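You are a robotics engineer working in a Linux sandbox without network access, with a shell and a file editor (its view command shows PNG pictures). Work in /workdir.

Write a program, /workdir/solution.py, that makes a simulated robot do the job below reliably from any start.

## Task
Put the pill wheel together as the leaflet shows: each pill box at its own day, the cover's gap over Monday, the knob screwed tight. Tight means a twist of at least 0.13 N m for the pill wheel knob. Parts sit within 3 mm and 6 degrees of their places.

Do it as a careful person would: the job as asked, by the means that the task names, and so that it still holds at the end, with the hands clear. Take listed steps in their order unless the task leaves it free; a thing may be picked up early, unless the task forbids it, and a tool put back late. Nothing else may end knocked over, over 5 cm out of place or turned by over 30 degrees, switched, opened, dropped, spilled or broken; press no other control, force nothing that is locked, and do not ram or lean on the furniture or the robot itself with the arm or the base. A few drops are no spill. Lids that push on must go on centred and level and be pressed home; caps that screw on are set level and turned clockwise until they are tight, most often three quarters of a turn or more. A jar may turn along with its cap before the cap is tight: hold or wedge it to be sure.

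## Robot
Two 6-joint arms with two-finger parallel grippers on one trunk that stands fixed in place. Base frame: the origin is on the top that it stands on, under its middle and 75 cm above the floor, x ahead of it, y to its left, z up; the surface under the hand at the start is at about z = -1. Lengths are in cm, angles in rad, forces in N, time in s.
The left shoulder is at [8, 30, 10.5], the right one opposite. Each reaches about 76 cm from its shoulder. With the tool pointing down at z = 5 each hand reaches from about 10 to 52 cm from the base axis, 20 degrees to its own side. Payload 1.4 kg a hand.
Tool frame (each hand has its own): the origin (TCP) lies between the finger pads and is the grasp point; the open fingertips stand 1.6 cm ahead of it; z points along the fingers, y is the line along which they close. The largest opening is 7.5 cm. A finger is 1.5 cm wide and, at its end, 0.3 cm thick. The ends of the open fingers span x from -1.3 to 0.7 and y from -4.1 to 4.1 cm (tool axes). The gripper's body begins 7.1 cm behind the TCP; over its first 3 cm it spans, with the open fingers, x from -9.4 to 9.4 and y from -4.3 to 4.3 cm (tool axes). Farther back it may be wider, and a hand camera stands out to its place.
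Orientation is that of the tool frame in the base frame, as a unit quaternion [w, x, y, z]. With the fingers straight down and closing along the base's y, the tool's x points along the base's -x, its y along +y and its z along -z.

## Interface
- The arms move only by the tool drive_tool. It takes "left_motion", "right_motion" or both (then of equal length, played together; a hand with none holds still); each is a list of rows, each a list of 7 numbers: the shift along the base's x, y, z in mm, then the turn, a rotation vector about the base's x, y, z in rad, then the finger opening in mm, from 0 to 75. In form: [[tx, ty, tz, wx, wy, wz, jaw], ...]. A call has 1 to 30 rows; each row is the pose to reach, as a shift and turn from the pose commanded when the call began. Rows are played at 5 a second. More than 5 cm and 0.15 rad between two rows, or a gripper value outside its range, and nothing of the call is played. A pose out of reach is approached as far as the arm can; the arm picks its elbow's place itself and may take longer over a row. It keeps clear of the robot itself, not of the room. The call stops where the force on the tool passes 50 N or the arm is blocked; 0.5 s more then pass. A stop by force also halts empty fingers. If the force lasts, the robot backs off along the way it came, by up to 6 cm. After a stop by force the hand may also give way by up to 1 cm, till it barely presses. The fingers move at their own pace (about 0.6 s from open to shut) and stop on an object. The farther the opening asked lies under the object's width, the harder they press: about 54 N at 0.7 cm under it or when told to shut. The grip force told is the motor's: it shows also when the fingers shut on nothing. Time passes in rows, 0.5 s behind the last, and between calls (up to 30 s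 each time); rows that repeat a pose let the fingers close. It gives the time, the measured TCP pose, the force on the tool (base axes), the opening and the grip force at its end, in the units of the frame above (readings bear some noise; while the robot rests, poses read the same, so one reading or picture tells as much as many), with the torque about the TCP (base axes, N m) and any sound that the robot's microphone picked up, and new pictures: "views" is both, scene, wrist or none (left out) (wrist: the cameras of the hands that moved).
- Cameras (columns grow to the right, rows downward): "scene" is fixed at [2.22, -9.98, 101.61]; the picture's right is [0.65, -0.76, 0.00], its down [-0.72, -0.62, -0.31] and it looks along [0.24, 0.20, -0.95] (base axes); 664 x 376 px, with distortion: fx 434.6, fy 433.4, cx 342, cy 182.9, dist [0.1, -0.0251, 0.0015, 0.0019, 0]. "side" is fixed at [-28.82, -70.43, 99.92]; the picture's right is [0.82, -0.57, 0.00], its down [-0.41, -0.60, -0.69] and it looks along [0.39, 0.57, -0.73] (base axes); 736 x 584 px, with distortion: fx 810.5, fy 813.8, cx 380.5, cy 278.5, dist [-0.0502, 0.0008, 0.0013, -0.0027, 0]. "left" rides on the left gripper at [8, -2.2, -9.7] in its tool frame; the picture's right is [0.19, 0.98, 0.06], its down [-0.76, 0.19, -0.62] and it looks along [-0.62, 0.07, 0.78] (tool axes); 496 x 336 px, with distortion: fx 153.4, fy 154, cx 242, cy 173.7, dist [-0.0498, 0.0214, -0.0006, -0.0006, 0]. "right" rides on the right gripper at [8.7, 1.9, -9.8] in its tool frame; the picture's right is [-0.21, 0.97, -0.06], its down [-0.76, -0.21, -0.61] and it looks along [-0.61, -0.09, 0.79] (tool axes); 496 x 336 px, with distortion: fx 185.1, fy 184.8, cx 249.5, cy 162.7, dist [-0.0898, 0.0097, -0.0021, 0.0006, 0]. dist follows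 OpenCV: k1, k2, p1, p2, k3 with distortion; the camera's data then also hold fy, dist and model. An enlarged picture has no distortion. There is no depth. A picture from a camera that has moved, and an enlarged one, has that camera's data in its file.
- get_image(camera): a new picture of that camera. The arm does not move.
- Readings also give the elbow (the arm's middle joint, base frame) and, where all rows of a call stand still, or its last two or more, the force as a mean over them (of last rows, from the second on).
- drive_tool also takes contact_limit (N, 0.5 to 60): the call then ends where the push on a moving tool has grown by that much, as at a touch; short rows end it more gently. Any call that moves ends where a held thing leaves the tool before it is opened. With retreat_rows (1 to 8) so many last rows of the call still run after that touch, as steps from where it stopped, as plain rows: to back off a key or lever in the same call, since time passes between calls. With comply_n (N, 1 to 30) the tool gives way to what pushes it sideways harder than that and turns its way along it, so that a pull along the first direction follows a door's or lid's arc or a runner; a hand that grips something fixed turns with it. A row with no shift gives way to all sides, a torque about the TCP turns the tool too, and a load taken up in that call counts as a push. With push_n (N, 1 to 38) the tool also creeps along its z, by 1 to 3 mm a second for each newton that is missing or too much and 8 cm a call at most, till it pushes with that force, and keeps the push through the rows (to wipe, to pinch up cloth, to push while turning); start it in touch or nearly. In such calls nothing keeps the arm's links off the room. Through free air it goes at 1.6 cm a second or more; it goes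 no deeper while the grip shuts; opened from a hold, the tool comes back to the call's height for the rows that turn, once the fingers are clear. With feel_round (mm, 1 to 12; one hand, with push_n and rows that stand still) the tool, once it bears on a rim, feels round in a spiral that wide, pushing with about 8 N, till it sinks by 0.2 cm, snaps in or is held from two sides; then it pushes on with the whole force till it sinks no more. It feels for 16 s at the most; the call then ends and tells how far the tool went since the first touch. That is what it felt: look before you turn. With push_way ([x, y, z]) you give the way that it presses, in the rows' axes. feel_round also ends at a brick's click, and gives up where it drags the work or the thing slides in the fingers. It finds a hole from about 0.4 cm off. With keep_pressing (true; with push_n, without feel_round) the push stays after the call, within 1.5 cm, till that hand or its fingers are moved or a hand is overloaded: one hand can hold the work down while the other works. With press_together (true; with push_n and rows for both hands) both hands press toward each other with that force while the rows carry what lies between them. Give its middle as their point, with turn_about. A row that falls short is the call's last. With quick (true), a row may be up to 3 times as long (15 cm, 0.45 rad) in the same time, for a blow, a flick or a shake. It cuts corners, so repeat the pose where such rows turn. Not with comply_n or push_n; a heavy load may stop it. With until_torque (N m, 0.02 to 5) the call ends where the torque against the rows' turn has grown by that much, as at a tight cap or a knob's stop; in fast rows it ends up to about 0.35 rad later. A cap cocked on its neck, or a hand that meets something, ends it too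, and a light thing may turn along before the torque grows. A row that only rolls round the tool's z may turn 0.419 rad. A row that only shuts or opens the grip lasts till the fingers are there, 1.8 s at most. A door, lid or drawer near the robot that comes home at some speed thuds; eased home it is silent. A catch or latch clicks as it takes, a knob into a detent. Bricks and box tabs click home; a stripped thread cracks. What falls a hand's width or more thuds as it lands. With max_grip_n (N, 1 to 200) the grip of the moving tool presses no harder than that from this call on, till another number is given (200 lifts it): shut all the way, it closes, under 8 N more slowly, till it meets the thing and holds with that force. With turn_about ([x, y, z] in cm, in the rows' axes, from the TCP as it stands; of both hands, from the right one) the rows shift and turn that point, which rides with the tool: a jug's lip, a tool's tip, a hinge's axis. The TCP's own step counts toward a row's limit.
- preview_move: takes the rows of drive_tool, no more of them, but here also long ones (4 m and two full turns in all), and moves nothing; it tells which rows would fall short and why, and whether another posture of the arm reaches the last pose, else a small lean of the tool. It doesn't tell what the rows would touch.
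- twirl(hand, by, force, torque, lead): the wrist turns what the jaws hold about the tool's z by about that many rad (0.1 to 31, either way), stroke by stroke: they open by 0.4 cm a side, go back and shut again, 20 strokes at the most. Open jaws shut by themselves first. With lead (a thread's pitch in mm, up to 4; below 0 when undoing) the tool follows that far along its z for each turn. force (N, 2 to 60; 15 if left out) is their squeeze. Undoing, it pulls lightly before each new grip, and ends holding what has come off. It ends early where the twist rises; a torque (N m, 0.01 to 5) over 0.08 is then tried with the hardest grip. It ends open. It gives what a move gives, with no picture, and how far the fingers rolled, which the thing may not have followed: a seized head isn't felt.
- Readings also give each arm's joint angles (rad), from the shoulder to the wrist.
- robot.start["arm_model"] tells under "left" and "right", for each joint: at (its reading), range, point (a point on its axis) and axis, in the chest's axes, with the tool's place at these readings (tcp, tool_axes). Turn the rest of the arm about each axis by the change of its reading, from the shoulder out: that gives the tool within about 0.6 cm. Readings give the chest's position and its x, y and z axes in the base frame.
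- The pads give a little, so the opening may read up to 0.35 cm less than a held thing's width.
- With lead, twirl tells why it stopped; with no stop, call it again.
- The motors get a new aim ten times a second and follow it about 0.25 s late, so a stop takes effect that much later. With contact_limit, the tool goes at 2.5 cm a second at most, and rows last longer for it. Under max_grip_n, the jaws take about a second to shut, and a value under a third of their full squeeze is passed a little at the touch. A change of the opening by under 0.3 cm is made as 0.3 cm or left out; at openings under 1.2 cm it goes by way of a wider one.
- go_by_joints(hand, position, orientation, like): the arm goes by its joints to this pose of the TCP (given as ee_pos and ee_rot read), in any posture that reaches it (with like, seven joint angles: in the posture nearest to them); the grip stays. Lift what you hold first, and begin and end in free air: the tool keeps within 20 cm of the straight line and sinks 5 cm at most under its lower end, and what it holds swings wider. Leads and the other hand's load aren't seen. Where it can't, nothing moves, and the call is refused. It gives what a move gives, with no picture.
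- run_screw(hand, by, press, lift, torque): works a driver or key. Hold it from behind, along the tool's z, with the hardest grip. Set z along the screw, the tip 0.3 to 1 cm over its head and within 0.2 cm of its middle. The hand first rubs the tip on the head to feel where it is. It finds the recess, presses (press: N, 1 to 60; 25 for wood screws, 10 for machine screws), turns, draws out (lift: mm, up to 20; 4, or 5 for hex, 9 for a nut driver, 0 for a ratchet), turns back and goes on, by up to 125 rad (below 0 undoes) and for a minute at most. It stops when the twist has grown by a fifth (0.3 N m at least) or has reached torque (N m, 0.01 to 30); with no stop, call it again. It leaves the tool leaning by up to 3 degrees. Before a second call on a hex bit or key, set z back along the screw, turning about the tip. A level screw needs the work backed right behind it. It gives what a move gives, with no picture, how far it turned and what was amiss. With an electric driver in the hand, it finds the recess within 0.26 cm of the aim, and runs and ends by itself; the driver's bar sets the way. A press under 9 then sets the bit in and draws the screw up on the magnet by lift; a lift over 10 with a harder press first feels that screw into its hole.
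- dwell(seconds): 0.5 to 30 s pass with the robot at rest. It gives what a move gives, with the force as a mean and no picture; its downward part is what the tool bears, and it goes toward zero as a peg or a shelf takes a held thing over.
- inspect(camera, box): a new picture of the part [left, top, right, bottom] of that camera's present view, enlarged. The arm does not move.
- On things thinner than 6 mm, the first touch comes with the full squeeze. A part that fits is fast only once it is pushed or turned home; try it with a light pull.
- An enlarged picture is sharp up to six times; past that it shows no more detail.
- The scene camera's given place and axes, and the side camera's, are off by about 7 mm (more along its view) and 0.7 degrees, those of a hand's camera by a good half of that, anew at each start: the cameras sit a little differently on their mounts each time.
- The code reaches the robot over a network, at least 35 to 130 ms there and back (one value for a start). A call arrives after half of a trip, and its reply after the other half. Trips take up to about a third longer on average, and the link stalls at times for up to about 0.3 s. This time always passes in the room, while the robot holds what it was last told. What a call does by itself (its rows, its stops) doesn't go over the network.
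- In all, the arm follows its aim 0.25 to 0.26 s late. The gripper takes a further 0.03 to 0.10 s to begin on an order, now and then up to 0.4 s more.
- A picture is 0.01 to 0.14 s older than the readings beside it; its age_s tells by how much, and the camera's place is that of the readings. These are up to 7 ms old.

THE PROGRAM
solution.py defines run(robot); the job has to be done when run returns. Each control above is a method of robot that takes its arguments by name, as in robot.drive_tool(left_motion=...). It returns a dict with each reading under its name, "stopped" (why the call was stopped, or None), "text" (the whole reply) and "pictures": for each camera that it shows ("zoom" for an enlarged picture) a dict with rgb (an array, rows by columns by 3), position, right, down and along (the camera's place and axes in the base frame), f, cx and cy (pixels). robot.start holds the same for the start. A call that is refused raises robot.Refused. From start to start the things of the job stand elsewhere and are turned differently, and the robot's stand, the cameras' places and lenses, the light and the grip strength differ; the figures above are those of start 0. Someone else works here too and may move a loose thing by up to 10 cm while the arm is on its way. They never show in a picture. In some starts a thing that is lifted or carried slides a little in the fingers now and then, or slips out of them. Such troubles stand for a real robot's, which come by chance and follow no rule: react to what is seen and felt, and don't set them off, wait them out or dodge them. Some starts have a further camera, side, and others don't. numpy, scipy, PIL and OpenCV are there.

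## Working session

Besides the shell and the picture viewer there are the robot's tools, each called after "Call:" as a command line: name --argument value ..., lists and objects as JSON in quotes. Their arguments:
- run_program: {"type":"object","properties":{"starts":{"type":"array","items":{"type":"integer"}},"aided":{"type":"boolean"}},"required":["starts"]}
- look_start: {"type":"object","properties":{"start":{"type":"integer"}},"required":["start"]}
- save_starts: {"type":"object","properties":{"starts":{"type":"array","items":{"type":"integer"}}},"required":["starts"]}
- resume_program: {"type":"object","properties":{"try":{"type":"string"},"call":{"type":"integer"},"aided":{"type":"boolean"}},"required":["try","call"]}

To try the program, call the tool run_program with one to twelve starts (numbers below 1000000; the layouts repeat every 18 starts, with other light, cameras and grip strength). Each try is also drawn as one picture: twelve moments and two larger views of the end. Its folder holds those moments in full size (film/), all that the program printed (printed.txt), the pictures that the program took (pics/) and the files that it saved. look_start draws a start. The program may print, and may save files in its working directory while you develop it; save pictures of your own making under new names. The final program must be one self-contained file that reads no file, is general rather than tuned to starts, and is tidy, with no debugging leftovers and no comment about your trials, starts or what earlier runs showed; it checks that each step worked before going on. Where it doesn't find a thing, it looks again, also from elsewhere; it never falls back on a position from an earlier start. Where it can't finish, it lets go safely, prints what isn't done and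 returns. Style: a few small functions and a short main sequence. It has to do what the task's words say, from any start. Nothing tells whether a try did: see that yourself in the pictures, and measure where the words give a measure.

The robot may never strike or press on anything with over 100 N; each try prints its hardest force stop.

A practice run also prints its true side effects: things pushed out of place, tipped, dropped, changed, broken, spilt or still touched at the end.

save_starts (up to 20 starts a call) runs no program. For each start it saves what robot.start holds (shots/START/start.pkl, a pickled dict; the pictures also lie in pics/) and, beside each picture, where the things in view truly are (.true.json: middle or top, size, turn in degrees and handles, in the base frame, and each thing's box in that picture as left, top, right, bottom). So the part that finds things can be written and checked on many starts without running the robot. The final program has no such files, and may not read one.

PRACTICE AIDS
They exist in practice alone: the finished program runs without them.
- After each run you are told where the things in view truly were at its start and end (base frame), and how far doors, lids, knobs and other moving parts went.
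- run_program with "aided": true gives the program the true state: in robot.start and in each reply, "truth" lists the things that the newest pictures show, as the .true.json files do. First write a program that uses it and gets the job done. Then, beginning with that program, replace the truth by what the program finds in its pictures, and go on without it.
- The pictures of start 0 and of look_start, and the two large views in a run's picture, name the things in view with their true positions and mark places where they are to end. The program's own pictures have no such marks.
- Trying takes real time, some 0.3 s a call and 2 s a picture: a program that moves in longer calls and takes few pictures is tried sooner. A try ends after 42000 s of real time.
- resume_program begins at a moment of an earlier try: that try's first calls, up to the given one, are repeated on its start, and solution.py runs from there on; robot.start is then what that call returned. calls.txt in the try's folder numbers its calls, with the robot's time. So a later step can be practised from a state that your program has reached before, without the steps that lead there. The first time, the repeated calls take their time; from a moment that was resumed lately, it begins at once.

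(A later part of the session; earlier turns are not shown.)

```bash
cd /workdir; cat src/p3_arm.py src/p4_bench.py
```

```text
# ---------------------------------------------------------------- an arm

SLOW = 0.12  # share of the full pace
LAG = np.array([7, 20, 15, 11, 9, 9]) / 1000  # about how far friction holds each joint behind its aim


def damped(slopes, errors):
    """For each posture, the joint steps that best take its error away."""
    return np.linalg.solve(slopes @ slopes.swapaxes(1, 2) + 0.2 * np.eye(6), slopes @ errors[..., None])[..., 0]


class Arm(Eye):
    """Kinematics, hand camera and friction-compensated motion of one arm."""

    JOINTS = [0, 1, 3, 4, 5, 6]

    def __init__(self, robot, name):
        super().__init__(robot, name)
        model, chest = robot.start["arm_model"][name], np.array(robot.start["chest position"])
        self.zero, self.range, self.points, axes = (
            np.array(model[key])[self.JOINTS] for key in ("at", "range", "point", "axis"))
        self.points += chest
        self.axes = axes / norm(axes, axis=1, keepdims=True)
        self.home = pose(model["tcp"] + chest, Rotation.from_matrix(np.transpose(model["tool_axes"])).as_rotvec())
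        self.foot = self.points[0, :2]
        self.bias = np.zeros(6)  # true joint angles less their readings
        self.lag = np.array([-LAG, LAG])  # going down, going up
        self.take(robot.start)
        self.aim, self.aim_known, self.jaw = self.q, False, 7.5
        self.mount = inv(self.tool) @ self.lens.pose
        self.load = self.hold = None  # the part in the fingers, and its pose in the tool's frame

    def take(self, reply):
        """Takes over a reply; the joint angles are refined by the pose read with them."""
        w, *xyz = reply[self.name + "_ee_rot"]
        read = pose(reply[self.name + "_ee_pos"], Rotation.from_quat([*xyz, w]).as_rotvec())
        angles = np.array(reply[self.name + "_joint angles"])[self.JOINTS]
        tool, places, axes = self.chain(angles)
        weights = np.repeat([0.04, 0.6], 3)
        slopes = np.c_[np.cross(axes, tool[:3, 3] - places), axes] * weights
        self.reading = angles + np.linalg.solve(slopes @ slopes.T + np.eye(6), slopes @ (difference(read, tool) * weights))
        self.gap, self.reply = reply[self.name + "_finger_gap"], reply

    @property
    def q(self):
        return self.reading + self.bias

    @property
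    def tool(self):
        return self.chain(self.q)[0]

    @property
    def camera(self):
        return self.tool @ self.mount

    def chain(self, q):
        """The tool's pose, and each joint's place and axis, for one or many postures."""
        frame, places, axes = np.broadcast_to(np.eye(4), (*q.shape[:-1], 4, 4)), [], []
        for angle, point, axis in zip(np.moveaxis(q - self.zero, -1, 0), self.points, self.axes):
            places.append(frame[..., :3, :3] @ point + frame[..., :3, 3])
            axes.append(frame[..., :3, :3] @ axis)
            screw = np.zeros((4, 4))
            screw[:3, :3], screw[:3, 3] = np.cross(np.eye(3), axis), np.cross(point, axis)
            angle = np.asarray(angle)[..., None, None]
            frame = frame @ (np.eye(4) + np.sin(angle) * screw + (1 - np.cos(angle)) * (screw @ screw))
        return frame @ self.home, np.stack(places, -2), np.stack(axes, -2)

    def solve(self, goals, seed=None, margin=0.06):
        """Postures nearest to the goals, position first, and whether each goal is reached."""
        low, high = self.range.T + self.bias + [[margin], [-margin]]
        low[2] = 0.48 + margin  # short of a straight elbow
        q = np.zeros((len(goals), 6)) + ([0, 0.5, 1.4, 1.2, np.pi / 2, 0] if seed is None else seed)
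        if seed is None:
            bearing = np.angle((goals[:, :2, 3] - self.foot) @ (1, 1j))
            roll = np.angle(goals[:, :2, 1] @ (1, 1j) * np.exp(-1j * (bearing + np.pi / 2)))
            q[:, 0], q[:, 5] = bearing * self.axes[0, 2], roll * self.axes[5, 2]
        weights = np.array([1, 1, 1, 4, 4, 4])
        for _ in range(12):
            tool, places, axes = self.chain(q)
            error = difference(goals, tool) * weights
            slopes = np.concatenate([np.cross(axes, tool[:, None, :3, 3] - places), axes], 2) * weights
            step = damped(slopes, error)
            slopes[((q <= low) & (step < 0)) | ((q >= high) & (step > 0))] = 0
            step = damped(slopes, error)
            q = np.clip(q + step / np.maximum(1, abs(step).max(1, keepdims=True) / 0.5), low, high)
        return q, norm(error, axis=1) < 0.03

    def posture(self, goal):
        return self.solve(goal[None], self.q)[0][0]

    def between(self, a, b, pace=1.0):
        """Postures from a to b that lie a row apart."""
        tools = self.chain(np.linspace(a, b, 9))[0]
        steps = difference(tools[1:], tools[:-1])
        rows = 8 * max(norm(steps[:, :3], axis=1).max() / 4, norm(steps[:, 3:], axis=1).max() / 0.14)
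        return list(np.linspace(a, b, 2 + int(rows / pace))[1:])

    def motion(self, aims):
        steps = difference(self.chain(aims)[0], self.chain(self.aim)[0]) * (10, 10, 10, 1, 1, 1)
        return {self.name + "_motion": np.c_[steps, np.full(len(aims), 10 * self.jaw)].tolist()}

    def keeps_clear(self, goal):
        """Whether the tool can be at a pose without the arm meeting the robot's body."""
        verdict = self.robot.preview_move(**self.motion(self.solve(goal[None])[0] - self.bias))["text"]
        return "body" not in verdict or "no clear posture" not in verdict

    def drive(self, aims, **options):
        """Sends the motors through these aims, given as joint readings."""
        for first in range(0, len(aims), 21):
            part = np.array(aims[first:first + 21])
            self.take(self.robot.drive_tool(**self.motion(part), views="none", **options))
            self.aim = part[-1]
            stopped = self.reply["stopped"] or next((key for key in self.reply if "out of reach" in key), None)
            if stopped:
                self.aim, self.aim_known = self.reading, False
                self.load = None if "left the tool" in stopped else self.load
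                raise Setback(f"the {self.name} arm was stopped: {stopped}")

    def follow(self, postures, pace=1.0):
        """Goes through the postures, each joint led by as much as its friction holds it back."""
        aims, here = [self.aim], self.reading
        for goal in np.asarray(postures) - self.bias:
            way = goal - here
            lead = np.where(abs(way) < 0.0008, self.lag.mean(0), np.where(way > 0, self.lag[1], self.lag[0]))
            for row in self.between(here, goal, pace):
                aims += self.between(aims[-1], row + lead)
            here = goal
        self.drive(aims[1:] + aims[-1:] * 2)

    def feel_friction(self):
        """Turns all joints to and fro in free air, to find how far they trail and where the motors aim."""
        start, leads = self.q, []
        for step in (-0.05, 0):
            self.follow([start + step], 3 * SLOW)
            leads.append(self.aim - self.reading)
        error = np.mean(leads, 0) - self.lag.mean(0)
        self.aim, self.lag, self.aim_known = self.aim - error, leads - error, True

    def settle(self, target, learning):
        """Goes slowly to a posture in free air, and learns from how far each joint falls short."""
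        way = target - self.q
        self.follow([target], SLOW)
        short = np.clip((target - self.q) * np.sign(way), -0.03, 0.005) * (abs(way) > 0.001)
        self.lag[(way > 0).astype(int), np.arange(6)] += learning * short * np.sign(way)
        self.lag = np.clip(self.lag, -2 * LAG, 2 * LAG)

    def move(self, goal, within=None):
        """Goes slowly to a nearby pose; in free air it corrects till it is `within` that many cm."""
        target = self.posture(goal)
        if not within:
            return self.follow([target], SLOW)
        for _ in range(4):
            self.settle(target, 0.35)
            if norm(difference(self.chain(target)[0], self.tool) * (1, 1, 0.8, 6, 6, 12)) < within:
                return

    def reach_for(self, point):
        """The posture that brings the load to a point by the shoulder and the wrist's two bends alone."""
        q, joints = self.q, [1, 3, 4]
        for _ in range(3):
            tool, places, axes = self.chain(q)
            load = (tool @ self.hold)[:3, 3]
            q[joints] += np.linalg.solve(np.cross(axes[joints], load - places[joints]).T, point - load)
        return q

    def trim(self, point):
        """Bends the wrist till the shoulder alone would lower the load onto the point."""
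        for slack in np.linspace(0.0014, 0.003, 10):
            way = (self.reach_for(point) - self.q) * (0, 0, 0, 1, 1, 0)
            way[abs(way) < slack] = 0
            if not way.any():
                return
            self.settle(self.q + way, 0.5)

    def set_jaw(self, opening, force=20):
        self.jaw = float(np.clip(opening, 0, 7.5))
        self.drive([self.aim] * 4, max_grip_n=force)

    def screens(self):
        fingers = [finger_sections(self.gap, side, 0.12) for side in (1, -1)]
        bodies = [np.vstack(pair) for finger in fingers for pair in zip(finger, finger[1:])]
        return [apply(inv(self.mount), body) for body in bodies + [prism(rectangle(-9.4, 0.8, -5, 5), -6.5, -10)]]

    def outline(self, q, gap):
        """Points on the wrist, the camera and the fingers, for each posture and opening."""
        tool, places, _ = self.chain(q)
        wrist = apply(tool, [(-4.4, 0, -16.6)])[:, 0]
        motors = np.stack([wrist, places[:, 3], wrist + 1.9 * (places[:, 4] - wrist)], 1)
        points = [(motors[:, :, None] + prism(arc(4.0)[::8], -2.5)).reshape(len(q), 18, 3),
                  apply(tool @ self.mount, list(product((-1.5, 1.5), (-1.5, 1.5), (-2.6, 0.2))))]
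        for side in (1, -1):
            sections = finger_sections(0, side)
            finger = np.vstack([a + (b - a) * t for a, b in zip(sections, sections[1:]) for t in (0, 0.25, 0.5, 0.75)])
            points.append(apply(tool, finger) + side * np.reshape(gap, (-1, 1, 1)) / 2 * tool[:, None, :3, 1])
        return np.concatenate(points, 1)


# ---------------------------------------------------------------- the workplace

CELL, CORNER, GRID = 0.2, np.array([-40.0, -100.0]), (1000, 750)  # maps of the table; rows go along y


def cells(points):
    return (np.asarray(points)[..., :2] - CORNER) / CELL


class Bench:
    """The arms, and what is known of the things on the table."""

    def __init__(self, robot):
        self.robot = robot
        self.arms = [Arm(robot, "left"), Arm(robot, "right")]
        self.boxes = [Part(f"{day} box", "box", colour) for day, colour in DAYS.items()]
        self.cover, self.knob = Part("cover", "cover", TEAL), Part("knob", "knob", TEAL)
        self.parts = [*self.boxes, self.cover, self.knob]
        self.scene = Eye(robot, "scene")
        self.table, self.scale, self.white = -0.5, 0.97, WHITE
        self.wheel = self.leaflet = self.overview = None
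        self.ground = [arm.foot for arm in self.arms]  # places known to lie on the table
        self.calibrated = False

    def seat(self, part):
        """Where a part belongs, in the wheel's frame."""
        if part.kind == "box":
            return yawed(-self.boxes.index(part) * SECTOR) @ pose(self.scale * np.array([BOX_RADIUS, 0, FLOOR]))
        return pose((0, 0, self.scale * (SHOULDER + (HUB_HEIGHT if part is self.knob else 0))))

    def body(self, part):
        return SHAPES[part.kind] * self.scale

    def extent(self, part):
        return COVER_DISC * self.scale if part is self.cover else self.body(part)

    def offset(self, part):
        """Where a part was last seen, in the frame of its seat."""
        return inv(self.wheel @ self.seat(part)) @ part.pose

    def wheel_bodies(self, but=None):
        seated = [part for part in self.parts if part.seated and part is not but]
        return [body * self.scale for body in WHEEL_BODIES] + [apply(self.seat(p), 1.03 * self.body(p)) for p in seated]

    def loose(self, but=None):
        held = [arm.load for arm in self.arms]
        return [part for part in self.parts if part.pose is not None and not part.seated and part not in (but, *held)]

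    def missing(self):
        return [part for part in self.parts if part.pose is None]

    def lean(self, frame):
        """How far a part that rests there may be tipped."""
        return 0.01 if frame[2, 3] < self.table + 0.8 else 0.15


class Relief:
    """A height map of everything that a hand must keep clear of; away from the work, that is the room."""

    def __init__(self, bench, but=None):
        bodies = [prism(arc(6.5), 70)] + [prism(arc(6.0) + arm.foot, 15) for arm in bench.arms]
        bodies += [prism(rectangle(-4.2, 4.2, -10.5, 10.5) + arm.foot, 2.5) for arm in bench.arms]
        bodies += [apply(part.pose, bench.body(part)) for part in bench.loose(but)]
        if bench.cover.seated:
            bodies.append(apply(bench.wheel @ bench.seat(bench.cover), COVER_DISC * bench.scale))
        elif bench.cover in bench.loose(but):
            bodies.append(apply(bench.cover.pose, COVER_DISC * bench.scale))
        if bench.wheel is not None:
            bodies += [apply(bench.wheel, body) for body in (PLATE * bench.scale, *bench.wheel_bodies(but))]
        if bench.leaflet is not None:
            bodies += [apply(bench.leaflet, layer) for layer in LEAFLET]
        bodies += [prism(arc(34) + arm.foot, bench.table) for arm in bench.arms]
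        bodies.append(prism(np.vstack([arc(22) + place for place in bench.ground]), bench.table))
        heights = np.full(GRID, 70, np.float32)
        for body in sorted(bodies, key=lambda body: body[:, 2].max()):
            cv2.fillConvexPoly(heights, cv2.convexHull(np.rint(cells(body)).astype(np.int32)), body[:, 2].max())
        self.layers = np.array([cv2.dilate(heights, cv2.getStructuringElement(cv2.MORPH_ELLIPSE, (size, size))) + above
                                for size, above in ((1, 0.0), (7, 0.3), (19, 1.0))])

    def heights(self, points, layer=0):
        column, row = np.moveaxis(np.clip(np.rint(cells(points)).astype(int), 0, np.array(GRID[::-1]) - 1), -1, 0)
        return self.layers[layer, row, column]

    def crowding(self, points):
        """A price for each set of points that grows as they come near to things or into them."""
        return (20, 3, 1) @ (self.heights(points, slice(None)) - points[..., 2]).max(-1).clip(0, 1.5)


def travel(bench, arm, target, low=None):
    """Goes to a posture by the shortest way that clears everything, rising and drawing in as needed."""
    relief, ends = Relief(bench), np.array([arm.q, target])
    tools = arm.chain(ends)[0]
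    outward = tools[:, :2, 3] - arm.foot
    ways = []
    for height, reach in product((0, 7, 9, 11, 13, 15, 19, 24), (90, 36, 26, 17)):
        goals = tools.copy()
        goals[:, 2, 3] = np.maximum(goals[:, 2, 3], bench.table + height)
        lifted = arm.solve(goals, ends)[0]
        goals[:, :2, 3] = arm.foot + outward * np.minimum(1, reach / norm(outward, axis=1, keepdims=True))
        drawn = arm.solve(goals, lifted)[0]
        way = np.array([ends[0], lifted[0], *drawn, lifted[1], ends[1]])
        postures = np.linspace(way[:-1], way[1:], 40, axis=1).reshape(-1, 6)
        points = arm.outline(postures, max(arm.gap, arm.jaw))
        if arm.load:
            load = np.vstack([bench.extent(arm.load) * (share, share, 1) for share in (1, 0.7, 0.35)])
            points = np.concatenate([points, apply(arm.chain(postures)[0] @ arm.hold, load)], 1)
        steps = norm(np.diff(points, axis=0), axis=2).max(1)
        ways.append((steps @ (1 + 4 * relief.crowding(points[1:])), way))
    way = min(ways, key=lambda entry: entry[0])[1]
    arm.follow([b for a, b in zip(way[:-2], way[1:-1]) if min(abs(b - a).max(), abs(b - target).max()) > 0.02] + [target])


def park(bench, arm, bearing=1.9):
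    """Folds the arm and swings it out to its own side."""
    target = np.array([bearing * np.sign(arm.foot[1]) * arm.axes[0, 2], -0.3, 1.9, 1.4, np.pi / 2, 0])
    if abs(target - arm.q).max() > 0.15:
        travel(bench, arm, target)


def approach(bench, arm, goal):
    for other in bench.arms:
        if other is not arm:
            park(bench, other)
    travel(bench, arm, arm.solve(goal[None])[0][0])


# ---------------------------------------------------------------- measuring with the hand cameras

def measure(eye, guess, extent, edges, bodies, reach, spread, turns):
    """Fits a thing near `guess` in a new picture; `bodies` are those that may hide it, in its frame."""
    view = eye.look(apply(guess, np.vstack([extent + step for step in (reach + 0.3) * np.r_[np.eye(3), -np.eye(3)]])))
    screens, start, fits = eye.screens(), inv(eye.camera) @ guess, []

    def model(frame):
        return edges(frame), screens + [apply(frame, body) for body in bodies]

    for farther in np.array([0, -0.5, 0.5]) * reach / norm(start[:3, 3]):
        fits.append(fit(view, pose(farther * start[:3, 3]) @ start, model, reach, spread, turns))
        if fits[-1][1] > 0.75:
            break
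    frame, share = max(fits, key=lambda entry: entry[1])
    return eye.camera @ frame, share


def see_wheel(bench, eye, reach=1.0, least=0.5):
    days = [day for day, box in enumerate(bench.boxes) if not box.seated]
    bodies = bench.wheel_bodies()
    bodies += [apply(inv(bench.wheel) @ arm.tool @ arm.hold, 1.05 * bench.body(arm.load)) for arm in bench.arms if arm.load]
    found, share = measure(eye, bench.wheel, PLATE * bench.scale, lambda frame: wheel_edges(bench.scale, frame, days),
                           bodies, reach, (1, 1, 1, 0.03, 0.03, 0.1), (0, -0.08, 0.08))
    if share < least:
        raise Setback("the wheel is not where it was")
    bench.wheel = found


def see_part(bench, eye, part, guess, reach=1.2, lean=0.01, swing=0.12):
    """Measures a part that lies within `reach` of the guess, and is tipped and turned by about `lean` and `swing`."""
    bodies = [apply(other.pose, bench.body(other)) for other in bench.loose(part)]
    bodies += [apply(bench.wheel, body) for body in bench.wheel_bodies(part)]
    swing, step = {"box": (swing, 0.12), "cover": (swing, 0.06), "knob": (0.32, 0.16)}[part.kind]
    turns = np.arange(-swing, swing + 0.01, step)
    found, share = measure(eye, guess, bench.extent(part), lambda frame: part_edges(part, bench.scale, frame),
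                           [apply(inv(guess), body) for body in bodies], reach, (0.5, 0.5, 0.3, lean, lean, 0.2), turns)
    if share < 0.55:
        raise Setback(f"the {part.name} is not where it should be")
    part.pose = found


def see_load(bench, arm):
    """Measures how the part sits in the fingers."""
    see_part(bench, arm, arm.load, arm.tool @ arm.hold, 0.8, 0.03)
    arm.hold = inv(arm.tool) @ arm.load.pose


def on_seat(bench, eye, part):
    """Looks for a part where it belongs; tells whether it is there or thereabouts."""
    with suppress(Setback):
        see_part(bench, eye, part, bench.wheel @ bench.seat(part), 0.6, 0.03)
        return True
    return False


def find_mount(arm):
    """Corrects the hand camera's place on the tool by the open fingers' tips; tells whether they were seen."""
    edges = finger_edges(arm.gap)
    view = arm.look(apply(arm.tool, prism(rectangle(-2, 2, -5.5, 5.5), -1, 2.5)))
    frame, share = fit(view, inv(arm.mount), lambda _: (edges, []), 1.0, (0.4, 0.4, 0.4, 1e-4, 1e-4, 0.003))
    if share > 0.7:
        arm.mount = inv(frame)
    return share > 0.7


def gaze(bench, arm, swing, height):
    """A tool pose from which the hand camera sees the whole wheel past the fingers."""
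    offset = bench.wheel[:2, 3] - arm.foot
    back = max(11.0, norm(offset) - 32)
    sight = yawed(np.arctan2(*offset[::-1]) + 0.4 * swing, bench.wheel[:3, 3]) @ pose(
        (-back, 0, height), (0, np.pi - np.arctan2(back, height), 0))
    return sight @ yawed(-swing) @ pose(turn=(0, 0.25, 0)) @ pose(-arm.mount[:3, 3])


def catch_sight(bench, arm):
    """Measures the wheel with a hand camera that may be turned from where it is read; tells whether it did."""
    wheel = bench.wheel
    for turn in prism(np.vstack([(0, 0), arc(0.08)[::8]]), 0):
        bench.wheel = arm.camera @ pose(turn=turn) @ inv(arm.camera) @ wheel
        with suppress(Setback):
            see_wheel(bench, arm, 4.0, 0.75)
            return True
    bench.wheel = wheel
    return False


def sight_wheel(bench):
    """Views of the wheel, each as the index of the camera, the joint readings and the pose in the camera's frame."""
    wheel, sightings = bench.wheel, []
    for index, arm in enumerate(bench.arms):
        mounted = False
        for swing, height in ((0.8, 24), (0, 28), (-0.8, 24), (0.2, 22), (0.7, 27), (-0.2, 26), (-0.6, 28)):
            approach(bench, arm, gaze(bench, arm, swing, height))
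            mounted = mounted or find_mount(arm)
            if catch_sight(bench, arm):
                sightings.append((index, arm.reading, inv(arm.camera) @ bench.wheel))
            if len(sightings) == 4 * (index + 1):
                break
        else:
            raise Setback(f"the {arm.name} hand's camera does not find the wheel")
        bench.wheel = wheel
        park(bench, arm)
    if bench.overview.eye is bench.scene:
        see_wheel(bench, bench.scene)
        sightings.append((2, None, inv(bench.scene.camera) @ bench.wheel))
    return sightings


def calibrate(bench):
    """Finds the errors of joints and cameras, the table's height and the kit's scale from views of the wheel."""
    sightings, tips = sight_wheel(bench), pose((0, 0, 1))
    spread = [0.03] * 12 + ([0.06] * 3 + [0.005] * 3) * 2 + [0.45, 0.45, 0.8] + [0.007] * 3 + [3, 3, 0.5, 0.1, 0.05]
    noise = [[0.07] * 3 + [0.004] * 3] * 2 + [[0.05, 0.05, 0.3, 1, 1, 0.004]]

    def unpack(x):
        mounts = [tips @ pose(m[:3], m[3:]) @ inv(tips) @ arm.mount for m, arm in zip(x[12:24].reshape(2, 6), bench.arms)]
        mounts.append(bench.scene.mount @ pose(x[24:27], x[27:30]))
        wheel = yawed(yaw_of(bench.wheel) + x[33], x[30:33] + (*bench.wheel[:2, 3], bench.table))
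        return x[:12].reshape(2, 6), mounts, wheel, 1 + x[34]

    def misses(x):
        biases, mounts, wheel, growth = unpack(x)
        rows = [x / spread]
        for index, reading, seen in sightings:
            stand = np.eye(4) if reading is None else bench.arms[index].chain(reading + biases[index])[0]
            miss = difference(inv(stand @ mounts[index]) @ wheel, seen) - np.r_[(growth - 1) * seen[:3, 3], 0, 0, 0]
            rows.append(miss / noise[index])
        return np.concatenate(rows)

    result = least_squares(misses, np.zeros(35), loss="soft_l1", f_scale=2)
    if abs(result.fun).max() > 6:
        raise Setback("the views of the wheel disagree")
    biases, mounts, bench.wheel, growth = unpack(result.x)
    bench.table, bench.scale, bench.scene.mount = bench.wheel[2, 3], bench.scale * growth, mounts[2]
    for arm, bias, mount in zip(bench.arms, biases, mounts):
        arm.bias, arm.mount = bias, mount
    bench.calibrated = True
```

```bash
cd /workdir; cat src/p5_survey.py src/p6_plan.py; cat dev/dbg.py 2>/dev/null || cat src/dbg.py; cat dev/lg.sh
```

```text
# ---------------------------------------------------------------- finding the things

def tint(rgb, white=WHITE):
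    """Hue and saturation, as the angle and the length of a complex number."""
    balanced = np.divide(rgb, white) + 0.01
    return balanced @ np.exp(2j * np.pi * np.arange(3) / 3) / balanced.max(-1)


class Overview:
    """All that a camera sees of the table, in which things are spotted by their colours."""

    STEP = 0.4
    PLACES = np.dstack(np.meshgrid(np.arange(-10, 85, STEP), np.arange(-90, 90, STEP)))

    def __init__(self, bench, eye):
        self.eye, self.view, self.frame, self.table = eye, eye.look(), inv(eye.camera), bench.table
        wood = self.colour([(x, y, self.table) for x in range(10, 50) for y in range(-45, 46)])
        self.tints, self.lit = tint(self.view.rgb, bench.white), np.float32(self.view.rgb.max(2) > 0.3 * wood.max())
        unlike_wood = abs(self.tints - tint(wood, bench.white))
        self.wood = unlike_wood < 0.1
        self.white = abs(self.tints) < np.minimum(unlike_wood, 0.2)

    def colour(self, points):
        pixels = self.view.project(self.frame, points)
        shown = sample(self.view.rgb, pixels[None])[0][self.view.shows(pixels)]
        return np.median(shown if len(shown) else [WHITE], 0)

    def coloured(self, colour, shift, strength):
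        """An image of how well each pixel matches a colour whose hue is shifted and whose saturation is scaled."""
        ratio = np.log(self.tints / (strength * tint(colour)) + 1e-9)
        return np.exp(-(ratio.real / 0.55) ** 2 - ((ratio.imag - shift) / 0.33) ** 2) * ~self.wood

    def read(self, image, places, height):
        """What the image shows at these places, that high over the table."""
        pixels = self.view.project(self.frame, np.insert(places, 2, self.table + height, -1))
        return sample(np.float32(image * self.lit), pixels) * self.view.shows(pixels)

    def blank(self, frame, body):
        if frame is not None:
            outline = cv2.convexHull(self.view.project(self.frame @ frame, body).astype(np.int32))
            cv2.fillConvexPoly(self.lit, outline, 0)

    def search(self, marks, frames):
        """Slides marks, each (points, height, image, weight), over the table; gives the best score and frame."""
        charts = [weight / len(points) * self.read(image, self.PLACES, height) for points, height, image, weight in marks]
        tries = []
        for frame in frames:
            score = sum(np.roll(chart, -step, (1, 0)) for chart, mark in zip(charts, marks)
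                        for step in np.rint(mark[0] @ frame[:2, :2].T / self.STEP).astype(int))
            _, best, _, cell = cv2.minMaxLoc(cv2.blur(score, (3, 3)))
            tries.append((best, pose((*self.PLACES[cell[::-1]], self.table)) @ frame))
        return max(tries, key=lambda entry: entry[0])


def spot_leaflet(overview):
    across, sides = np.linspace(-19, 19, 9), np.array([-1, 1])
    marks = [(np.c_[np.full(9, x), across], z, overview.white, weight) for x, z, weight in ((-0.8, 0, -0.5), (0.4, 0.8, 0.5))]
    marks += [(np.c_[np.full(2, LEAFLET_LEAN * z), half * sides], z, overview.white, weight / 3)
              for z in (2, 8, 14) for half, weight in ((20.3, 0.5), (21.7, -0.5))]
    return overview.search(marks, [yawed(turn) @ np.diag([1, width, 1, 1])
                                   for turn in np.arange(-1.1, 1.1, 0.04) for width in np.arange(0.92, 1.1, 0.04)])


def spot_wheel(overview):
    marks = [(arc(8.65, -day * SECTOR - 0.15, -day * SECTOR + 0.15, 3), FLOOR, overview.coloured(colour, 0, 0.6), 0.1)
             for day, colour in enumerate(DAYS.values())]
    marks += [(LABEL_GAPS, FLOOR, overview.white, 0.3), (1.22 * LABEL_GAPS, FLOOR, overview.white, -0.3)]
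    return overview.search(marks, [yawed(turn) @ np.diag([size, size, 1, 1])
                                   for turn in np.arange(0, 2 * np.pi, 0.1) for size in (0.91, 0.97, 1.03)])


def spot_part(bench, overview, part, image):
    """Spots a patch of the part's size in an image of where its colour shows."""
    size, *around = {"box": (1.6, 4.2), "cover": (1.4, 3.0, 4.5), "knob": (1.1, 2.8)}[part.kind]
    rings = [(size, image, 1), (around[0], overview.wood, 0.2)] + [(radius, image, -1.5) for radius in around]
    height = 0.8 * bench.body(part)[:, 2].max()
    score, spot = overview.search([(arc(r * bench.scale)[::3], height, *rest) for r, *rest in rings], [np.eye(4)])
    return score, raised(spot, height)


def spot_parts(bench, overview):
    """The score and the place of each part; the boxes' hues may all be off by a shared shift."""
    tries = []
    for shift in np.linspace(-0.3, 0.3, 7):
        images = np.array([overview.coloured(colour, shift, 0.9) for colour in DAYS.values()])
        images = [*images * (images == images.max(0)), overview.white, overview.coloured(TEAL, 0, 0.8)]
        tries.append({part: spot_part(bench, overview, part, image) for part, image in zip(bench.parts, images)})
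    return max(tries, key=lambda spots: sum(score for score, _ in spots.values()))


def lowered(eye, frame, height):
    """The level frame at that height which lies on the same line of sight, and how much farther away it is."""
    lens = eye.camera[:3, 3]
    stretch = (height - lens[2]) / (frame[2, 3] - lens[2])
    return yawed(yaw_of(frame), lens + stretch * (frame[:3, 3] - lens)), stretch


def overviews(bench):
    """From the scene camera, with the arms out of its way; then, as the arms swing round, from the hands too."""
    for bearing in (1.9, 2.5, 1.0, 0.2, -0.6):
        for arm in bench.arms:
            park(bench, arm, bearing)
        for eye in [bench.scene, *bench.arms] if bearing < 1.5 else [bench.scene]:
            yield Overview(bench, eye)


def find_leaflet(bench):
    for overview in overviews(bench):
        score, frame = spot_leaflet(overview)
        if score > 0.55:
            bench.leaflet = frame
            return


def find_wheel(bench):
    for overview in overviews(bench):
        overview.blank(bench.leaflet, np.vstack(LEAFLET))
        score, frame = spot_wheel(overview)
        if score < 0.35:
            continue
        bench.scale = bench.scale if bench.calibrated else norm(frame[:, 0])
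        bench.wheel = yawed(yaw_of(frame), frame[:3, 3])
        with suppress(Setback):
            see_wheel(bench, overview.eye)
            bench.white = overview.colour(apply(bench.wheel, prism(LABEL_GAPS, FLOOR) * bench.scale))
            bench.wheel, stretch = lowered(overview.eye, bench.wheel, bench.table)
            bench.scale *= 1 if bench.calibrated else stretch
            bench.ground += list(bench.wheel[:2, 3] + LABEL_GAPS)
            bench.overview = overview
            return
    raise Setback("the wheel is nowhere in sight")


def find_part(bench, overview, part, spot):
    """Measures a part that was spotted on the table or on the wheel."""
    height, support = spot[2, 3] - bench.table, np.median(Relief(bench).heights(spot[:2, 3] + arc(1.3)))
    support = support if support < bench.table + POST else bench.table
    guess = raised(lowered(overview.eye, spot, support + height)[0], -height)
    see_part(bench, overview.eye, part, guess, 0.8, bench.lean(guess), np.pi)
    part.pose = lowered(overview.eye, part.pose, support)[0]
    bench.ground.append(part.pose[:2, 3])


def find_parts(bench):
    for part in bench.loose():
        part.pose = None
    for overview in overviews(bench):
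        overview.blank(bench.leaflet, np.vstack(LEAFLET))
        spots = spot_parts(bench, overview)
        for part in bench.missing():
            score, spot = spots[part]
            if score >= max(0.5, *(rival for rival, place in spots.values() if norm(place - spot) < 3)):
                with suppress(Setback):
                    find_part(bench, overview, part, spot)
            if part.pose is None and part.tried:
                on_seat(bench, overview.eye, part)
        if not bench.missing():
            return

# ---------------------------------------------------------------- choosing a hand, a grasp and a way

@dataclass
class Grasp:
    pose: np.ndarray  # of the tool, in the part's frame
    width: float
    price: float
    final: bool  # whether the part can be seated with it


def grasps(bench, part):
    """Grasps from above, upright or leaning about the line along which the fingers close."""
    if part.kind == "box":  # from the inner side to the arc, or from a flank to the corner opposite
        slant = np.pi / 2 + SECTOR / 2
        lines = [((0, 0), 0, 4.32, True)]
        lines += [((0.25, -0.55 * side), side * slant, 5.4, False) for side in (1, -1)]
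        tips = BOX_HEIGHT * bench.scale - 1.35
    else:
        width, count = (4.14, 8) if part is bench.cover else (3.35, 4)
        lines = [((0, 0), step * np.pi / count, width, True) for step in range(count)]
        tips = 0.55
    found = []
    for (middle, line, width, final), flip, lean in product(lines, (1, -1), np.radians(range(-50, 51, 10))):
        tool = yawed(line + flip * np.pi / 2, (*np.multiply(middle, bench.scale), 0)) @ pose(turn=(0, np.pi + lean, 0))
        # The inner finger is a wedge that has to fit between the neighbouring boxes.
        tool = tool @ pose((0.47 + 0.8 * lean if final and part.kind == "box" else 0, 0, -0.8))
        tool = raised(tool, tips - apply(tool, finger_sections(0, 1)[0])[:, 2].min())
        found.append(Grasp(tool, width * bench.scale, 6 * lean ** 2 + abs(lean) + 2 * (not final), final))
    return found


def prices(arm, relief, places, choices, play):
    """For each place of the part and each grasp: the price of having the hand there."""
    goals = (places[:, None] @ np.array([grasp.pose for grasp in choices])).reshape(-1, 4, 4)
    gaps = np.tile([grasp.width + play for grasp in choices], len(places))
    postures, reached = arm.solve(goals, margin=0.07)
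    price = np.full(len(goals), np.inf)
    price[reached] = relief.crowding(arm.outline(postures[reached], gaps[reached])) + 0.1 * postures[reached, 5] ** 2
    return price.reshape(len(places), -1)


def seating_poses(bench, part):
    """For each way of seating the part, the poses that it goes through."""
    seat = bench.wheel @ bench.seat(part)
    if part is bench.knob:
        return np.array([[raised(seat, height) @ yawed(start - turn) for height, turn in ((2.2, 0), (0, 0), (1, 0.8), (1, 1.6))]
                         for start in np.arange(24) * np.pi / 12])
    return np.array([[seat, raised(seat, 3.8 if part is bench.cover else 3.0)]])


def resting_places(bench, part, relief):
    """Free places on the table where the part can be set down to be taken again."""
    radius = 9.5 if part is bench.cover else 6.0
    ground = cv2.convexHull(np.float32(bench.ground))
    spots = np.array([spot for spot in product(range(14, 49, 2), range(-56, 57, 2))
                      if cv2.pointPolygonTest(ground, spot, True) > -2
                      and all(norm(arm.foot - spot) > 20 for arm in bench.arms)], float)
    discs = spots[:, None] + np.vstack([arc(r) for r in np.arange(0, radius + 0.1, 1)])
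    free = relief.crowding(np.insert(discs, 2, bench.table + 1.2, -1)) == 0
    spots = spots[free & (bench.overview.read(bench.overview.white, discs, 0).mean(1) < 0.02)]
    wishes = [(26, 0), *(arm.foot + (24, 0) for arm in bench.arms), part.pose[:2, 3]]
    chosen = {norm(spots - wish, axis=1).argmin() for wish in wishes if len(spots)}
    return [yawed(turn * np.pi / 6, (*spots[index], bench.table)) for index in chosen for turn in range(12)]


def first_move(own, there, seated, carry):
    """The first grasp of the cheapest chain of moves to the seat, its price, and the resting place it leads to, if any.

    The prices are: of each grasp as such, of each grasp at each place and at the seat, and of each way between places.
    """
    finishing = there + 2 * own + 4 + seated
    moving = there[:, None] + there + own + 4 + carry[..., None]
    remaining = finishing.min(1)
    for _ in range(3):
        remaining = np.minimum(remaining, (moving.min(2) + remaining).min(1))
    if finishing[0].min() <= remaining[0]:
        return finishing[0].argmin(), remaining[0], None
    place, best = np.unravel_index((moving[0] + remaining[:, None]).argmin(), there.shape)
    return best, remaining[0], place


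def plan(bench, part):
    """The next move of a part: the arm, the grasp, where it goes, and whether that is its seat."""
    if part.pose is None:
        raise Setback(f"the {part.name} is nowhere in sight")
    relief, choices, seatings = Relief(bench, but=part), grasps(bench, part), seating_poses(bench, part)
    places = np.array([part.pose, *resting_places(bench, part, relief)])
    own = np.tile([grasp.price for grasp in choices], 2)
    np.add.at(own, part.tried, 1.5)
    there = np.hstack([prices(arm, relief, places, choices, 1.4) for arm in bench.arms])
    seated = np.hstack([prices(arm, relief, seatings.reshape(-1, 4, 4), choices, 0.2) for arm in bench.arms])
    seated = seated.reshape(*seatings.shape[:2], -1).max(1) + np.tile([0 if g.final else np.inf for g in choices], 2)
    carry = 0.02 * norm(places[:, None, :2, 3] - places[:, :2, 3], axis=2)
    while True:
        best, price, place = first_move(own, there, seated.min(0), carry)
        if price == np.inf:
            raise Setback(f"no hand can bring the {part.name} to its seat")
        arm, grasp = bench.arms[best // len(choices)], choices[best % len(choices)]
        if arm.keeps_clear(part.pose @ grasp.pose):
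            part.tried.append(best)
            return arm, grasp, seatings[seated[:, best].argmin(), 0] if place is None else places[place], place is None
        there[0, best] = np.inf


def spare_place(bench, arm):
    """The handiest place to set down what the arm holds."""
    relief = Relief(bench)
    places = np.array(resting_places(bench, arm.load, relief))
    price = prices(arm, relief, places, [Grasp(inv(arm.hold), arm.gap, 0, False)], 1.4)[:, 0] if len(places) else [np.inf]
    if min(price) == np.inf:
        raise Setback(f"there is no place to set the {arm.load.name} down")
    return places[np.argmin(price)]

# ======== dev hooks
import time as _t, pickle as _pk, os as _os, traceback as _tb
_F=open('log.txt','w'); _S=dict(n=0,calls=0,t=0,truth={},t0=_t.time(),bench=None)
_os.makedirs('fit',exist_ok=True)
def LOG(*a): print(f"[{_S['calls']} {_S['t']:.0f}s]",*a,file=_F,flush=True)
def V(x,n=1): return '('+' '.join(f'{v:.{n}f}' for v in np.ravel(x))+')'
def D6(a,b): return V(difference(a,b)*(10,10,10,57.3,57.3,57.3))
class _Rob:
    def __init__(s,r): s._r=r; s.start=r.start; s.Refused=r.Refused; s._see(r.start)
    def _see(s,o):
        _S['t']=o.get('t',_S['t'])
        for t in o.get('truth',[]): _S['truth'][t['name']]=t
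    def __getattr__(s,n):
        def f(**k):
            o=getattr(s._r,n)(**k); _S['calls']+=1; s._see(o)
            snd=[l for l in o['text'].split('\n') if not l.startswith(('t:','left_','right_','chest','every row')) and 'joints allow' not in l and n not in('inspect','get_image') and l.strip()]
            if o.get('stopped') or snd: LOG('!!',n,o.get('stopped'),snd)
            return o
        return f
_fit=fit
def fit(view,guess,model,*a,**k):
    fr,sh=_fit(view,guess,model,*a,**k); _S['share']=sh
    im=cv2.resize(view.rgb[...,::-1].clip(0,255).astype(np.uint8),None,fx=1.5,fy=1.5)
    for T,c in((guess,(255,0,255)),(fr,(0,255,0))):
        for _,px,_,_ in visible_edges(view,T,*model(T)):
            for u in px[::2 if T is guess else 1]: cv2.circle(im,tuple(int(round(x)) for x in (u+.5)*1.5-.5),1,c,-1)
    cv2.putText(im,f"{_S['calls']} {sh:.2f}",(5,25),0,.8,(0,0,255),2); cv2.imwrite(f"fit/{_S['calls']:03d}.jpg",im,[1,80])
    return fr,sh
def _wrap(name,after=None,before=None):
    g=globals()[name]
    def f(*a,**k):
        b=before(*a,**k) if before else None
        try: o=g(*a,**k)
        except Setback as e:
            if not getattr(e,'seen',0): LOG('SETBACK',name,e,f"share {_S.get('share',0):.2f}"); e.seen=1
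            raise
        if after: after(o,b,*a,**k)
        return o
    globals()[name]=f
def _sp(o,b,bench,arm,part,guess,*a,**k):
    S=bench.wheel@bench.seat(part)
    LOG('  see',arm.name[0],part.name[:3],f"{_S['share']:.2f}",'d',D6(part.pose,guess),*(['seat',D6(inv(S)@part.pose,np.eye(4))] if norm(S[:2,3]-part.pose[:2,3])<3 else ['z',V(part.pose[2,3]-bench.table,2)]))
_wrap('see_part',_sp)
_wrap('see_wheel',lambda o,b,bench,arm,*a,**k:LOG('  wheel',f"{_S['share']:.2f}",'d',D6(bench.wheel,b),*(['load',D6(inv(bench.wheel@bench.seat(arm.load))@arm.tool@arm.hold,np.eye(4))] if getattr(arm,"load",0) else [])),lambda bench,*a,**k:bench.wheel)
_wrap('find_mount',lambda o,b,arm:LOG('mount',arm.name,f"{_S['share']:.2f}",D6(arm.mount,b)),lambda arm:arm.mount)
_wrap('calibrate',lambda o,b,bench:LOG('calib',[V(a.bias*1000,0) for a in bench.arms],'table',V(bench.table,2),'dia',V(bench.scale*19.6,2),'wheel',V(bench.wheel[:2,3]),V((np.degrees(yaw_of(bench.wheel))+270)%360-180)))
def _state(bench):
    _pk.dump(dict(bench={k:v for k,v in vars(bench).items() if k in('table','scale','wheel','leaflet','ground','calibrated','white')},scene=bench.scene.mount,parts=[dict(vars(p)) for p in bench.parts],arms=[{k:v for k,v in vars(a).items() if k not in('robot','load','reply','lens','view')} for a in bench.arms],loads=[a.load and a.load.name for a in bench.arms],calls=_S['calls'],
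        pics={c:{**p,'rgb':p['rgb'].shape} for c,p in bench.robot.start['pictures'].items()},start={k:v for k,v in bench.robot.start.items() if k not in('pictures','truth')}),open(f"fit/state{_S['calls']:03d}.pkl",'wb'))
_wrap('plan',lambda o,b,bench,part,*a,**k:LOG('PLAN',part.name,o[0].name,'from',V(part.pose[:3,3]),'lean',V(180-np.degrees(tilt_of(o[1].pose)),0),'w',V(o[1].width),'to',V(o[2][:3,3]),o[3]),lambda bench,*a,**k:_state(bench))
_wrap('pick',lambda o,b,bench,arm,part,g:LOG('  picked gap',arm.gap,'grip',arm.reply[arm.name+'_grasp_force'],'hold',D6(arm.hold,inv(g.pose))))
_run=run
def run(robot):
    try: _run(_Rob(robot))
    except BaseException: LOG(_tb.format_exc()); print(_tb.format_exc().strip().split('\n')[-1][:150])
    LOG('END real',round(_t.time()-_S['t0']))
_J=open('joints.txt','w'); _drive=Arm.drive
def _dr(s,aims,**k):
    r=s.reading
    try: return _drive(s,aims,**k)
    finally: print(_S['calls'],s.name[0],len(aims),'moved',V((s.reading-r)*1000),'lead',V((s.aim-s.reading)*1000),'F',V(s.reply[s.name+'_wrist_force']),V(s.reply[s.name+'_torque'],2),file=_J,flush=True)
Arm.drive=_dr
_wrap('insert',lambda o,b,bench,arm,*a:(LOG('INSERTED',arm.load.name,_S['calls']-b),_state(bench)),lambda *a:_S['calls'])

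_wrap('find_parts',lambda o,b,bench:LOG('SURVEY wheel',V(bench.wheel[:2,3]),V((np.degrees(yaw_of(bench.wheel))+270)%360-180),'dia',V(bench.scale*19.6,2),*[p.name[:2]+('?' if p.pose is None else V([*p.pose[:2,3],np.degrees(yaw_of(p.pose))])) for p in bench.parts if not p.seated]))
_wrap('stroke',lambda o,b,arm,g,d,tw:LOG('STROKE gap',arm.gap,d,V(tw[b:],2),o),lambda arm,g,d,tw:len(tw))
_wrap('install',lambda o,b,bench,part:LOG('SEATED',part.name,D6(bench.offset(part),np.eye(4))))
_ls=least_squares
def least_squares(*a,**k):
    r=_ls(*a,**k); LOG('calib resid max',V(abs(r.fun).max()),'at',abs(r.fun).argmax(),'of',len(r.fun),'rms',V(r.fun[35:].std(),2)); return r
_ff=Arm.feel_friction
def _ff2(s):
    a=s.lag; _ff(s); LOG('friction',s.name,V(s.lag*1000,0))
Arm.feel_friction=_ff2
def _truth(bench):
    th=_S['truth']
    if not th: return
    T=lambda n:(lambda t:V([*t['centre'],t['yaw'],t['tilt']]))(th[n]) if n in th else '-'
    LOG('TRUTH  wheel',T('pill wheel base'),th.get('pill wheel base',{}).get('size',[0])[0],th.get('pill wheel base',{}).get('foot_top_z'),*[p.name[:2]+T(p.name.lower().replace('box','pill box') if p.kind=='box' else 'pill wheel '+p.name) for p in bench.parts if not p.seated])
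_wrap('find_parts',lambda o,b,bench:_truth(bench))
_wrap('lower',lambda o,b,bench,arm,m:LOG('LOWER',arm.load.name[:3],V(o*10),D6(inv(bench.wheel@bench.seat(arm.load))@arm.tool@arm.hold,np.eye(4)),'aim',V((inv(bench.seat(arm.load))@m)[:2,3]*10),'cam',V((inv(bench.wheel@m)@arm.camera)[:3,3],0),'L',V((arm.aim-arm.reading)[1]*1000,0)))
_wrap('misplaced',lambda o,b,bench,parts:LOG('MISPLACED',[p.name for p in o],*[D6(bench.offset(p),np.eye(4)) for p in parts if p.pose is not None]))
_M=open('measures.pkl','wb'); _me=measure; _sp0=see_part; _sw0=see_wheel
def see_part(bench,eye,part,*a,**k):
    _S['what']=(part.name,part.kind,part.colour,bench.scale); return _sp0(bench,eye,part,*a,**k)
def see_wheel(bench,*a,**k):
    _S['what']=('wheel','wheel',[d for d,b in enumerate(bench.boxes) if not b.seated],bench.scale); return _sw0(bench,*a,**k)
_lk=Eye.look
def _lk2(s,*a):
    _S['n']+=1; return _lk(s,*a)
Eye.look=_lk2
def measure(eye,guess,extent,edges,bodies,*a):
    o=_me(eye,guess,extent,edges,bodies,*a)
    _pk.dump(dict(call=_S['calls'],pic=_S['n'],what=_S['what'],eye=eye.name,start=inv(eye.camera)@guess,screens=[np.float32(b) for b in eye.screens()],bodies=[np.float32(b) for b in bodies],args=a,found=inv(eye.camera)@o[0],share=o[1]),_M); _M.flush()
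    return o
grep -v "see [lrs]\|  wheel\|picked\|friction\|mount" /workdir/runs/$1/log.txt
```

```bash
cd /workdir; bash dev/lg.sh 030_start46 | head -60 | cut -c1-170
```

```text
[27 58s] SETBACK see_wheel the wheel is not where it was share 0.32
[37 79s] calib resid max (1.4) at 53 of 89 rms (0.61)
[37 79s] calib ['(9 6 -2 -21 24 16)', '(-9 10 -3 1 13 27)'] table (-0.20) dia (17.98) wheel (30.4 -3.9) (-104.2)
[45 79s] SETBACK see_part the Sunday box is not where it should be share 0.29
[51 104s] SETBACK see_part the Sunday box is not where it should be share 0.29
[55 116s] SETBACK see_part the Sunday box is not where it should be share 0.25
[61 130s] SETBACK see_part the Sunday box is not where it should be share 0.25
[63 130s] SETBACK see_part the Sunday box is not where it should be share 0.38
[69 147s] SETBACK see_part the Sunday box is not where it should be share 0.42
[71 147s] SURVEY wheel (30.4 -3.9) (-104.2) dia (17.98) Mo(12.3 13.7 152.0) Tu(41.2 -33.2 85.6) We(36.4 33.0 -37.9) Th(15.8 -22.1 1.2) Fr(36.6 -19.5 55.7) Sa(37.4 12.1 14
[72 147s] PLAN Monday box left from (12.3 13.7 -0.2) lean (0) w (4.0) to (25.8 -2.7 1.2) True
[99 197s] LOWER Mon (7.1) (0.3 -0.2 -0.3 -0.9 -1.2 -0.3) aim (0.0 0.0) cam (1 -8 12) L (19)
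[99 197s] INSERTED Monday box 16
[103 202s] SEATED Monday box (0.4 -0.2 -0.7 -0.1 -0.1 -0.3)
[104 202s] PLAN Tuesday box right from (41.2 -33.2 -0.2) lean (0) w (4.0) to (28.3 0.6 1.2) True
[138 255s] LOWER Tue (7.1) (0.4 -0.2 -0.3 1.8 0.3 -0.0) aim (0.0 0.0) cam (2 9 12) L (24)
[138 255s] INSERTED Tuesday box 18
[142 260s] SEATED Tuesday box (0.7 -0.0 -0.6 2.1 -0.6 -0.7)
[143 260s] PLAN Wednesday box left from (36.4 33.0 -0.2) lean (0) w (4.0) to (14.0 4.0 -0.2) False
[159 291s] !! preview_move None ["right hand would fall short: row 1 (row 1: the arm would meet the robot's body; short by 43.8 cm and 1.065 rad; no clear posture reaches
[160 291s] !! preview_move None ["right hand would fall short: row 1 (row 1: the arm would meet the robot's body; short by 43.9 cm and 1.1 rad; no clear posture reaches t
[161 291s] !! preview_move None ["right hand would fall short: row 1 (row 1: the arm would meet the robot's body; short by 43.8 cm and 1.065 rad; no clear posture reaches
[162 291s] !! preview_move None ['right hand would fall short: row 1 (row 1: joint 4 at its end (1 is at the shoulder); short by 43.6 cm and 1.065 rad; no clear posture r
[162 291s] PLAN Wednesday box right from (14.5 4.0 -0.6) lean (20) w (4.0) to (32.3 0.5 1.1) True
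[190 339s] LOWER Wed (7.0) (0.7 0.5 -0.2 1.3 0.7 -0.5) aim (0.0 -0.0) cam (-2 -11 9) L (24)
[190 339s] INSERTED Wednesday box 16
[195 344s] PLAN Wednesday box right from (32.4 0.1 1.4) lean (10) w (4.0) to (32.5 0.3 1.1) True
[218 373s] LOWER Wed (6.8) (-0.8 0.2 0.1 0.5 1.9 0.1) aim (0.0 -0.0) cam (-1 -11 10) L (26)
[218 373s] INSERTED Wednesday box 15
[223 377s] PLAN Wednesday box right from (32.4 0.2 1.4) lean (0) w (4.0) to (32.5 0.3 1.1) True
[243 404s] LOWER Wed (7.3) (-0.7 0.5 -0.5 0.2 2.3 0.6) aim (0.0 -0.0) cam (-2 -8 12) L (24)
[243 404s] INSERTED Wednesday box 11
[247 408s] SEATED Wednesday box (0.2 -0.4 -0.5 -0.5 -0.3 0.2)
[248 408s] PLAN Thursday box right from (15.8 -22.1 -0.2) lean (10) w (4.0) to (35.0 -2.9 1.1) True
[275 443s] LOWER Thu (7.0) (0.3 0.2 -0.1 0.8 1.4 -0.7) aim (0.0 0.0) cam (-2 -10 10) L (22)
[275 443s] INSERTED Thursday box 19
[279 447s] SEATED Thursday box (1.0 0.3 -0.8 -0.6 -0.9 -0.0)
[280 447s] PLAN Friday box right from (36.6 -19.5 -0.2) lean (0) w (4.0) to (42.0 -18.0 -0.2) False
[296 476s] PLAN Friday box right from (41.7 -17.5 -0.9) lean (10) w (4.0) to (34.0 -6.9 1.0) True
[318 509s] LOWER Fri (6.6) (-0.5 0.3 0.2 -2.1 0.3 -0.2) aim (0.0 0.0) cam (-3 -11 9) L (24)
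[318 509s] INSERTED Friday box 13
[322 513s] SEATED Friday box (-0.5 1.3 -1.1 0.2 0.3 0.2)
[323 513s] !! preview_move None ["left hand would fall short: row 1 (row 1: the arm would meet the robot's body; short by 39.9 cm and 1.641 rad; another posture of the ar
[323 513s] PLAN Saturday box left from (37.4 12.1 -0.2) lean (10) w (4.0) to (30.2 -8.7 1.1) True
[357 569s] LOWER Sat (3.7) (0.1 0.8 3.1 0.5 1.1 0.3) aim (0.0 -0.0) cam (2 -10 10) L (29)
[357 569s] INSERTED Saturday box 23
[361 573s] SEATED Saturday box (0.7 1.1 -0.9 -1.3 -0.4 1.0)
[362 573s] PLAN Sunday box left from (21.8 14.8 -0.2) lean (20) w (4.0) to (26.5 -6.9 1.1) True
[364 578s] SETBACK see_part the Sunday box is not where it should be share 0.22
[371 586s] SETBACK see_part the Sunday box is not where it should be share 0.25
[372 586s] SETBACK see_part the Sunday box is not where it should be share 0.29
[378 602s] SETBACK see_part the Sunday box is not where it should be share 0.24
[379 602s] SETBACK see_part the Sunday box is not where it should be share 0.29
[383 615s] SETBACK see_part the Sunday box is not where it should be share 0.24
[384 615s] SETBACK see_part the Sunday box is not where it should be share 0.29
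[386 615s] SETBACK see_part the Sunday box is not where it should be share 0.00
[388 615s] SETBACK see_part the Sunday box is not where it should be share 0.00
[392 629s] SETBACK see_part the Sunday box is not where it should be share 0.29
[393 629s] SETBACK see_part the Sunday box is not where it should be share 0.29
[395 629s] SETBACK see_part the Sunday box is not where it should be share 0.41
```

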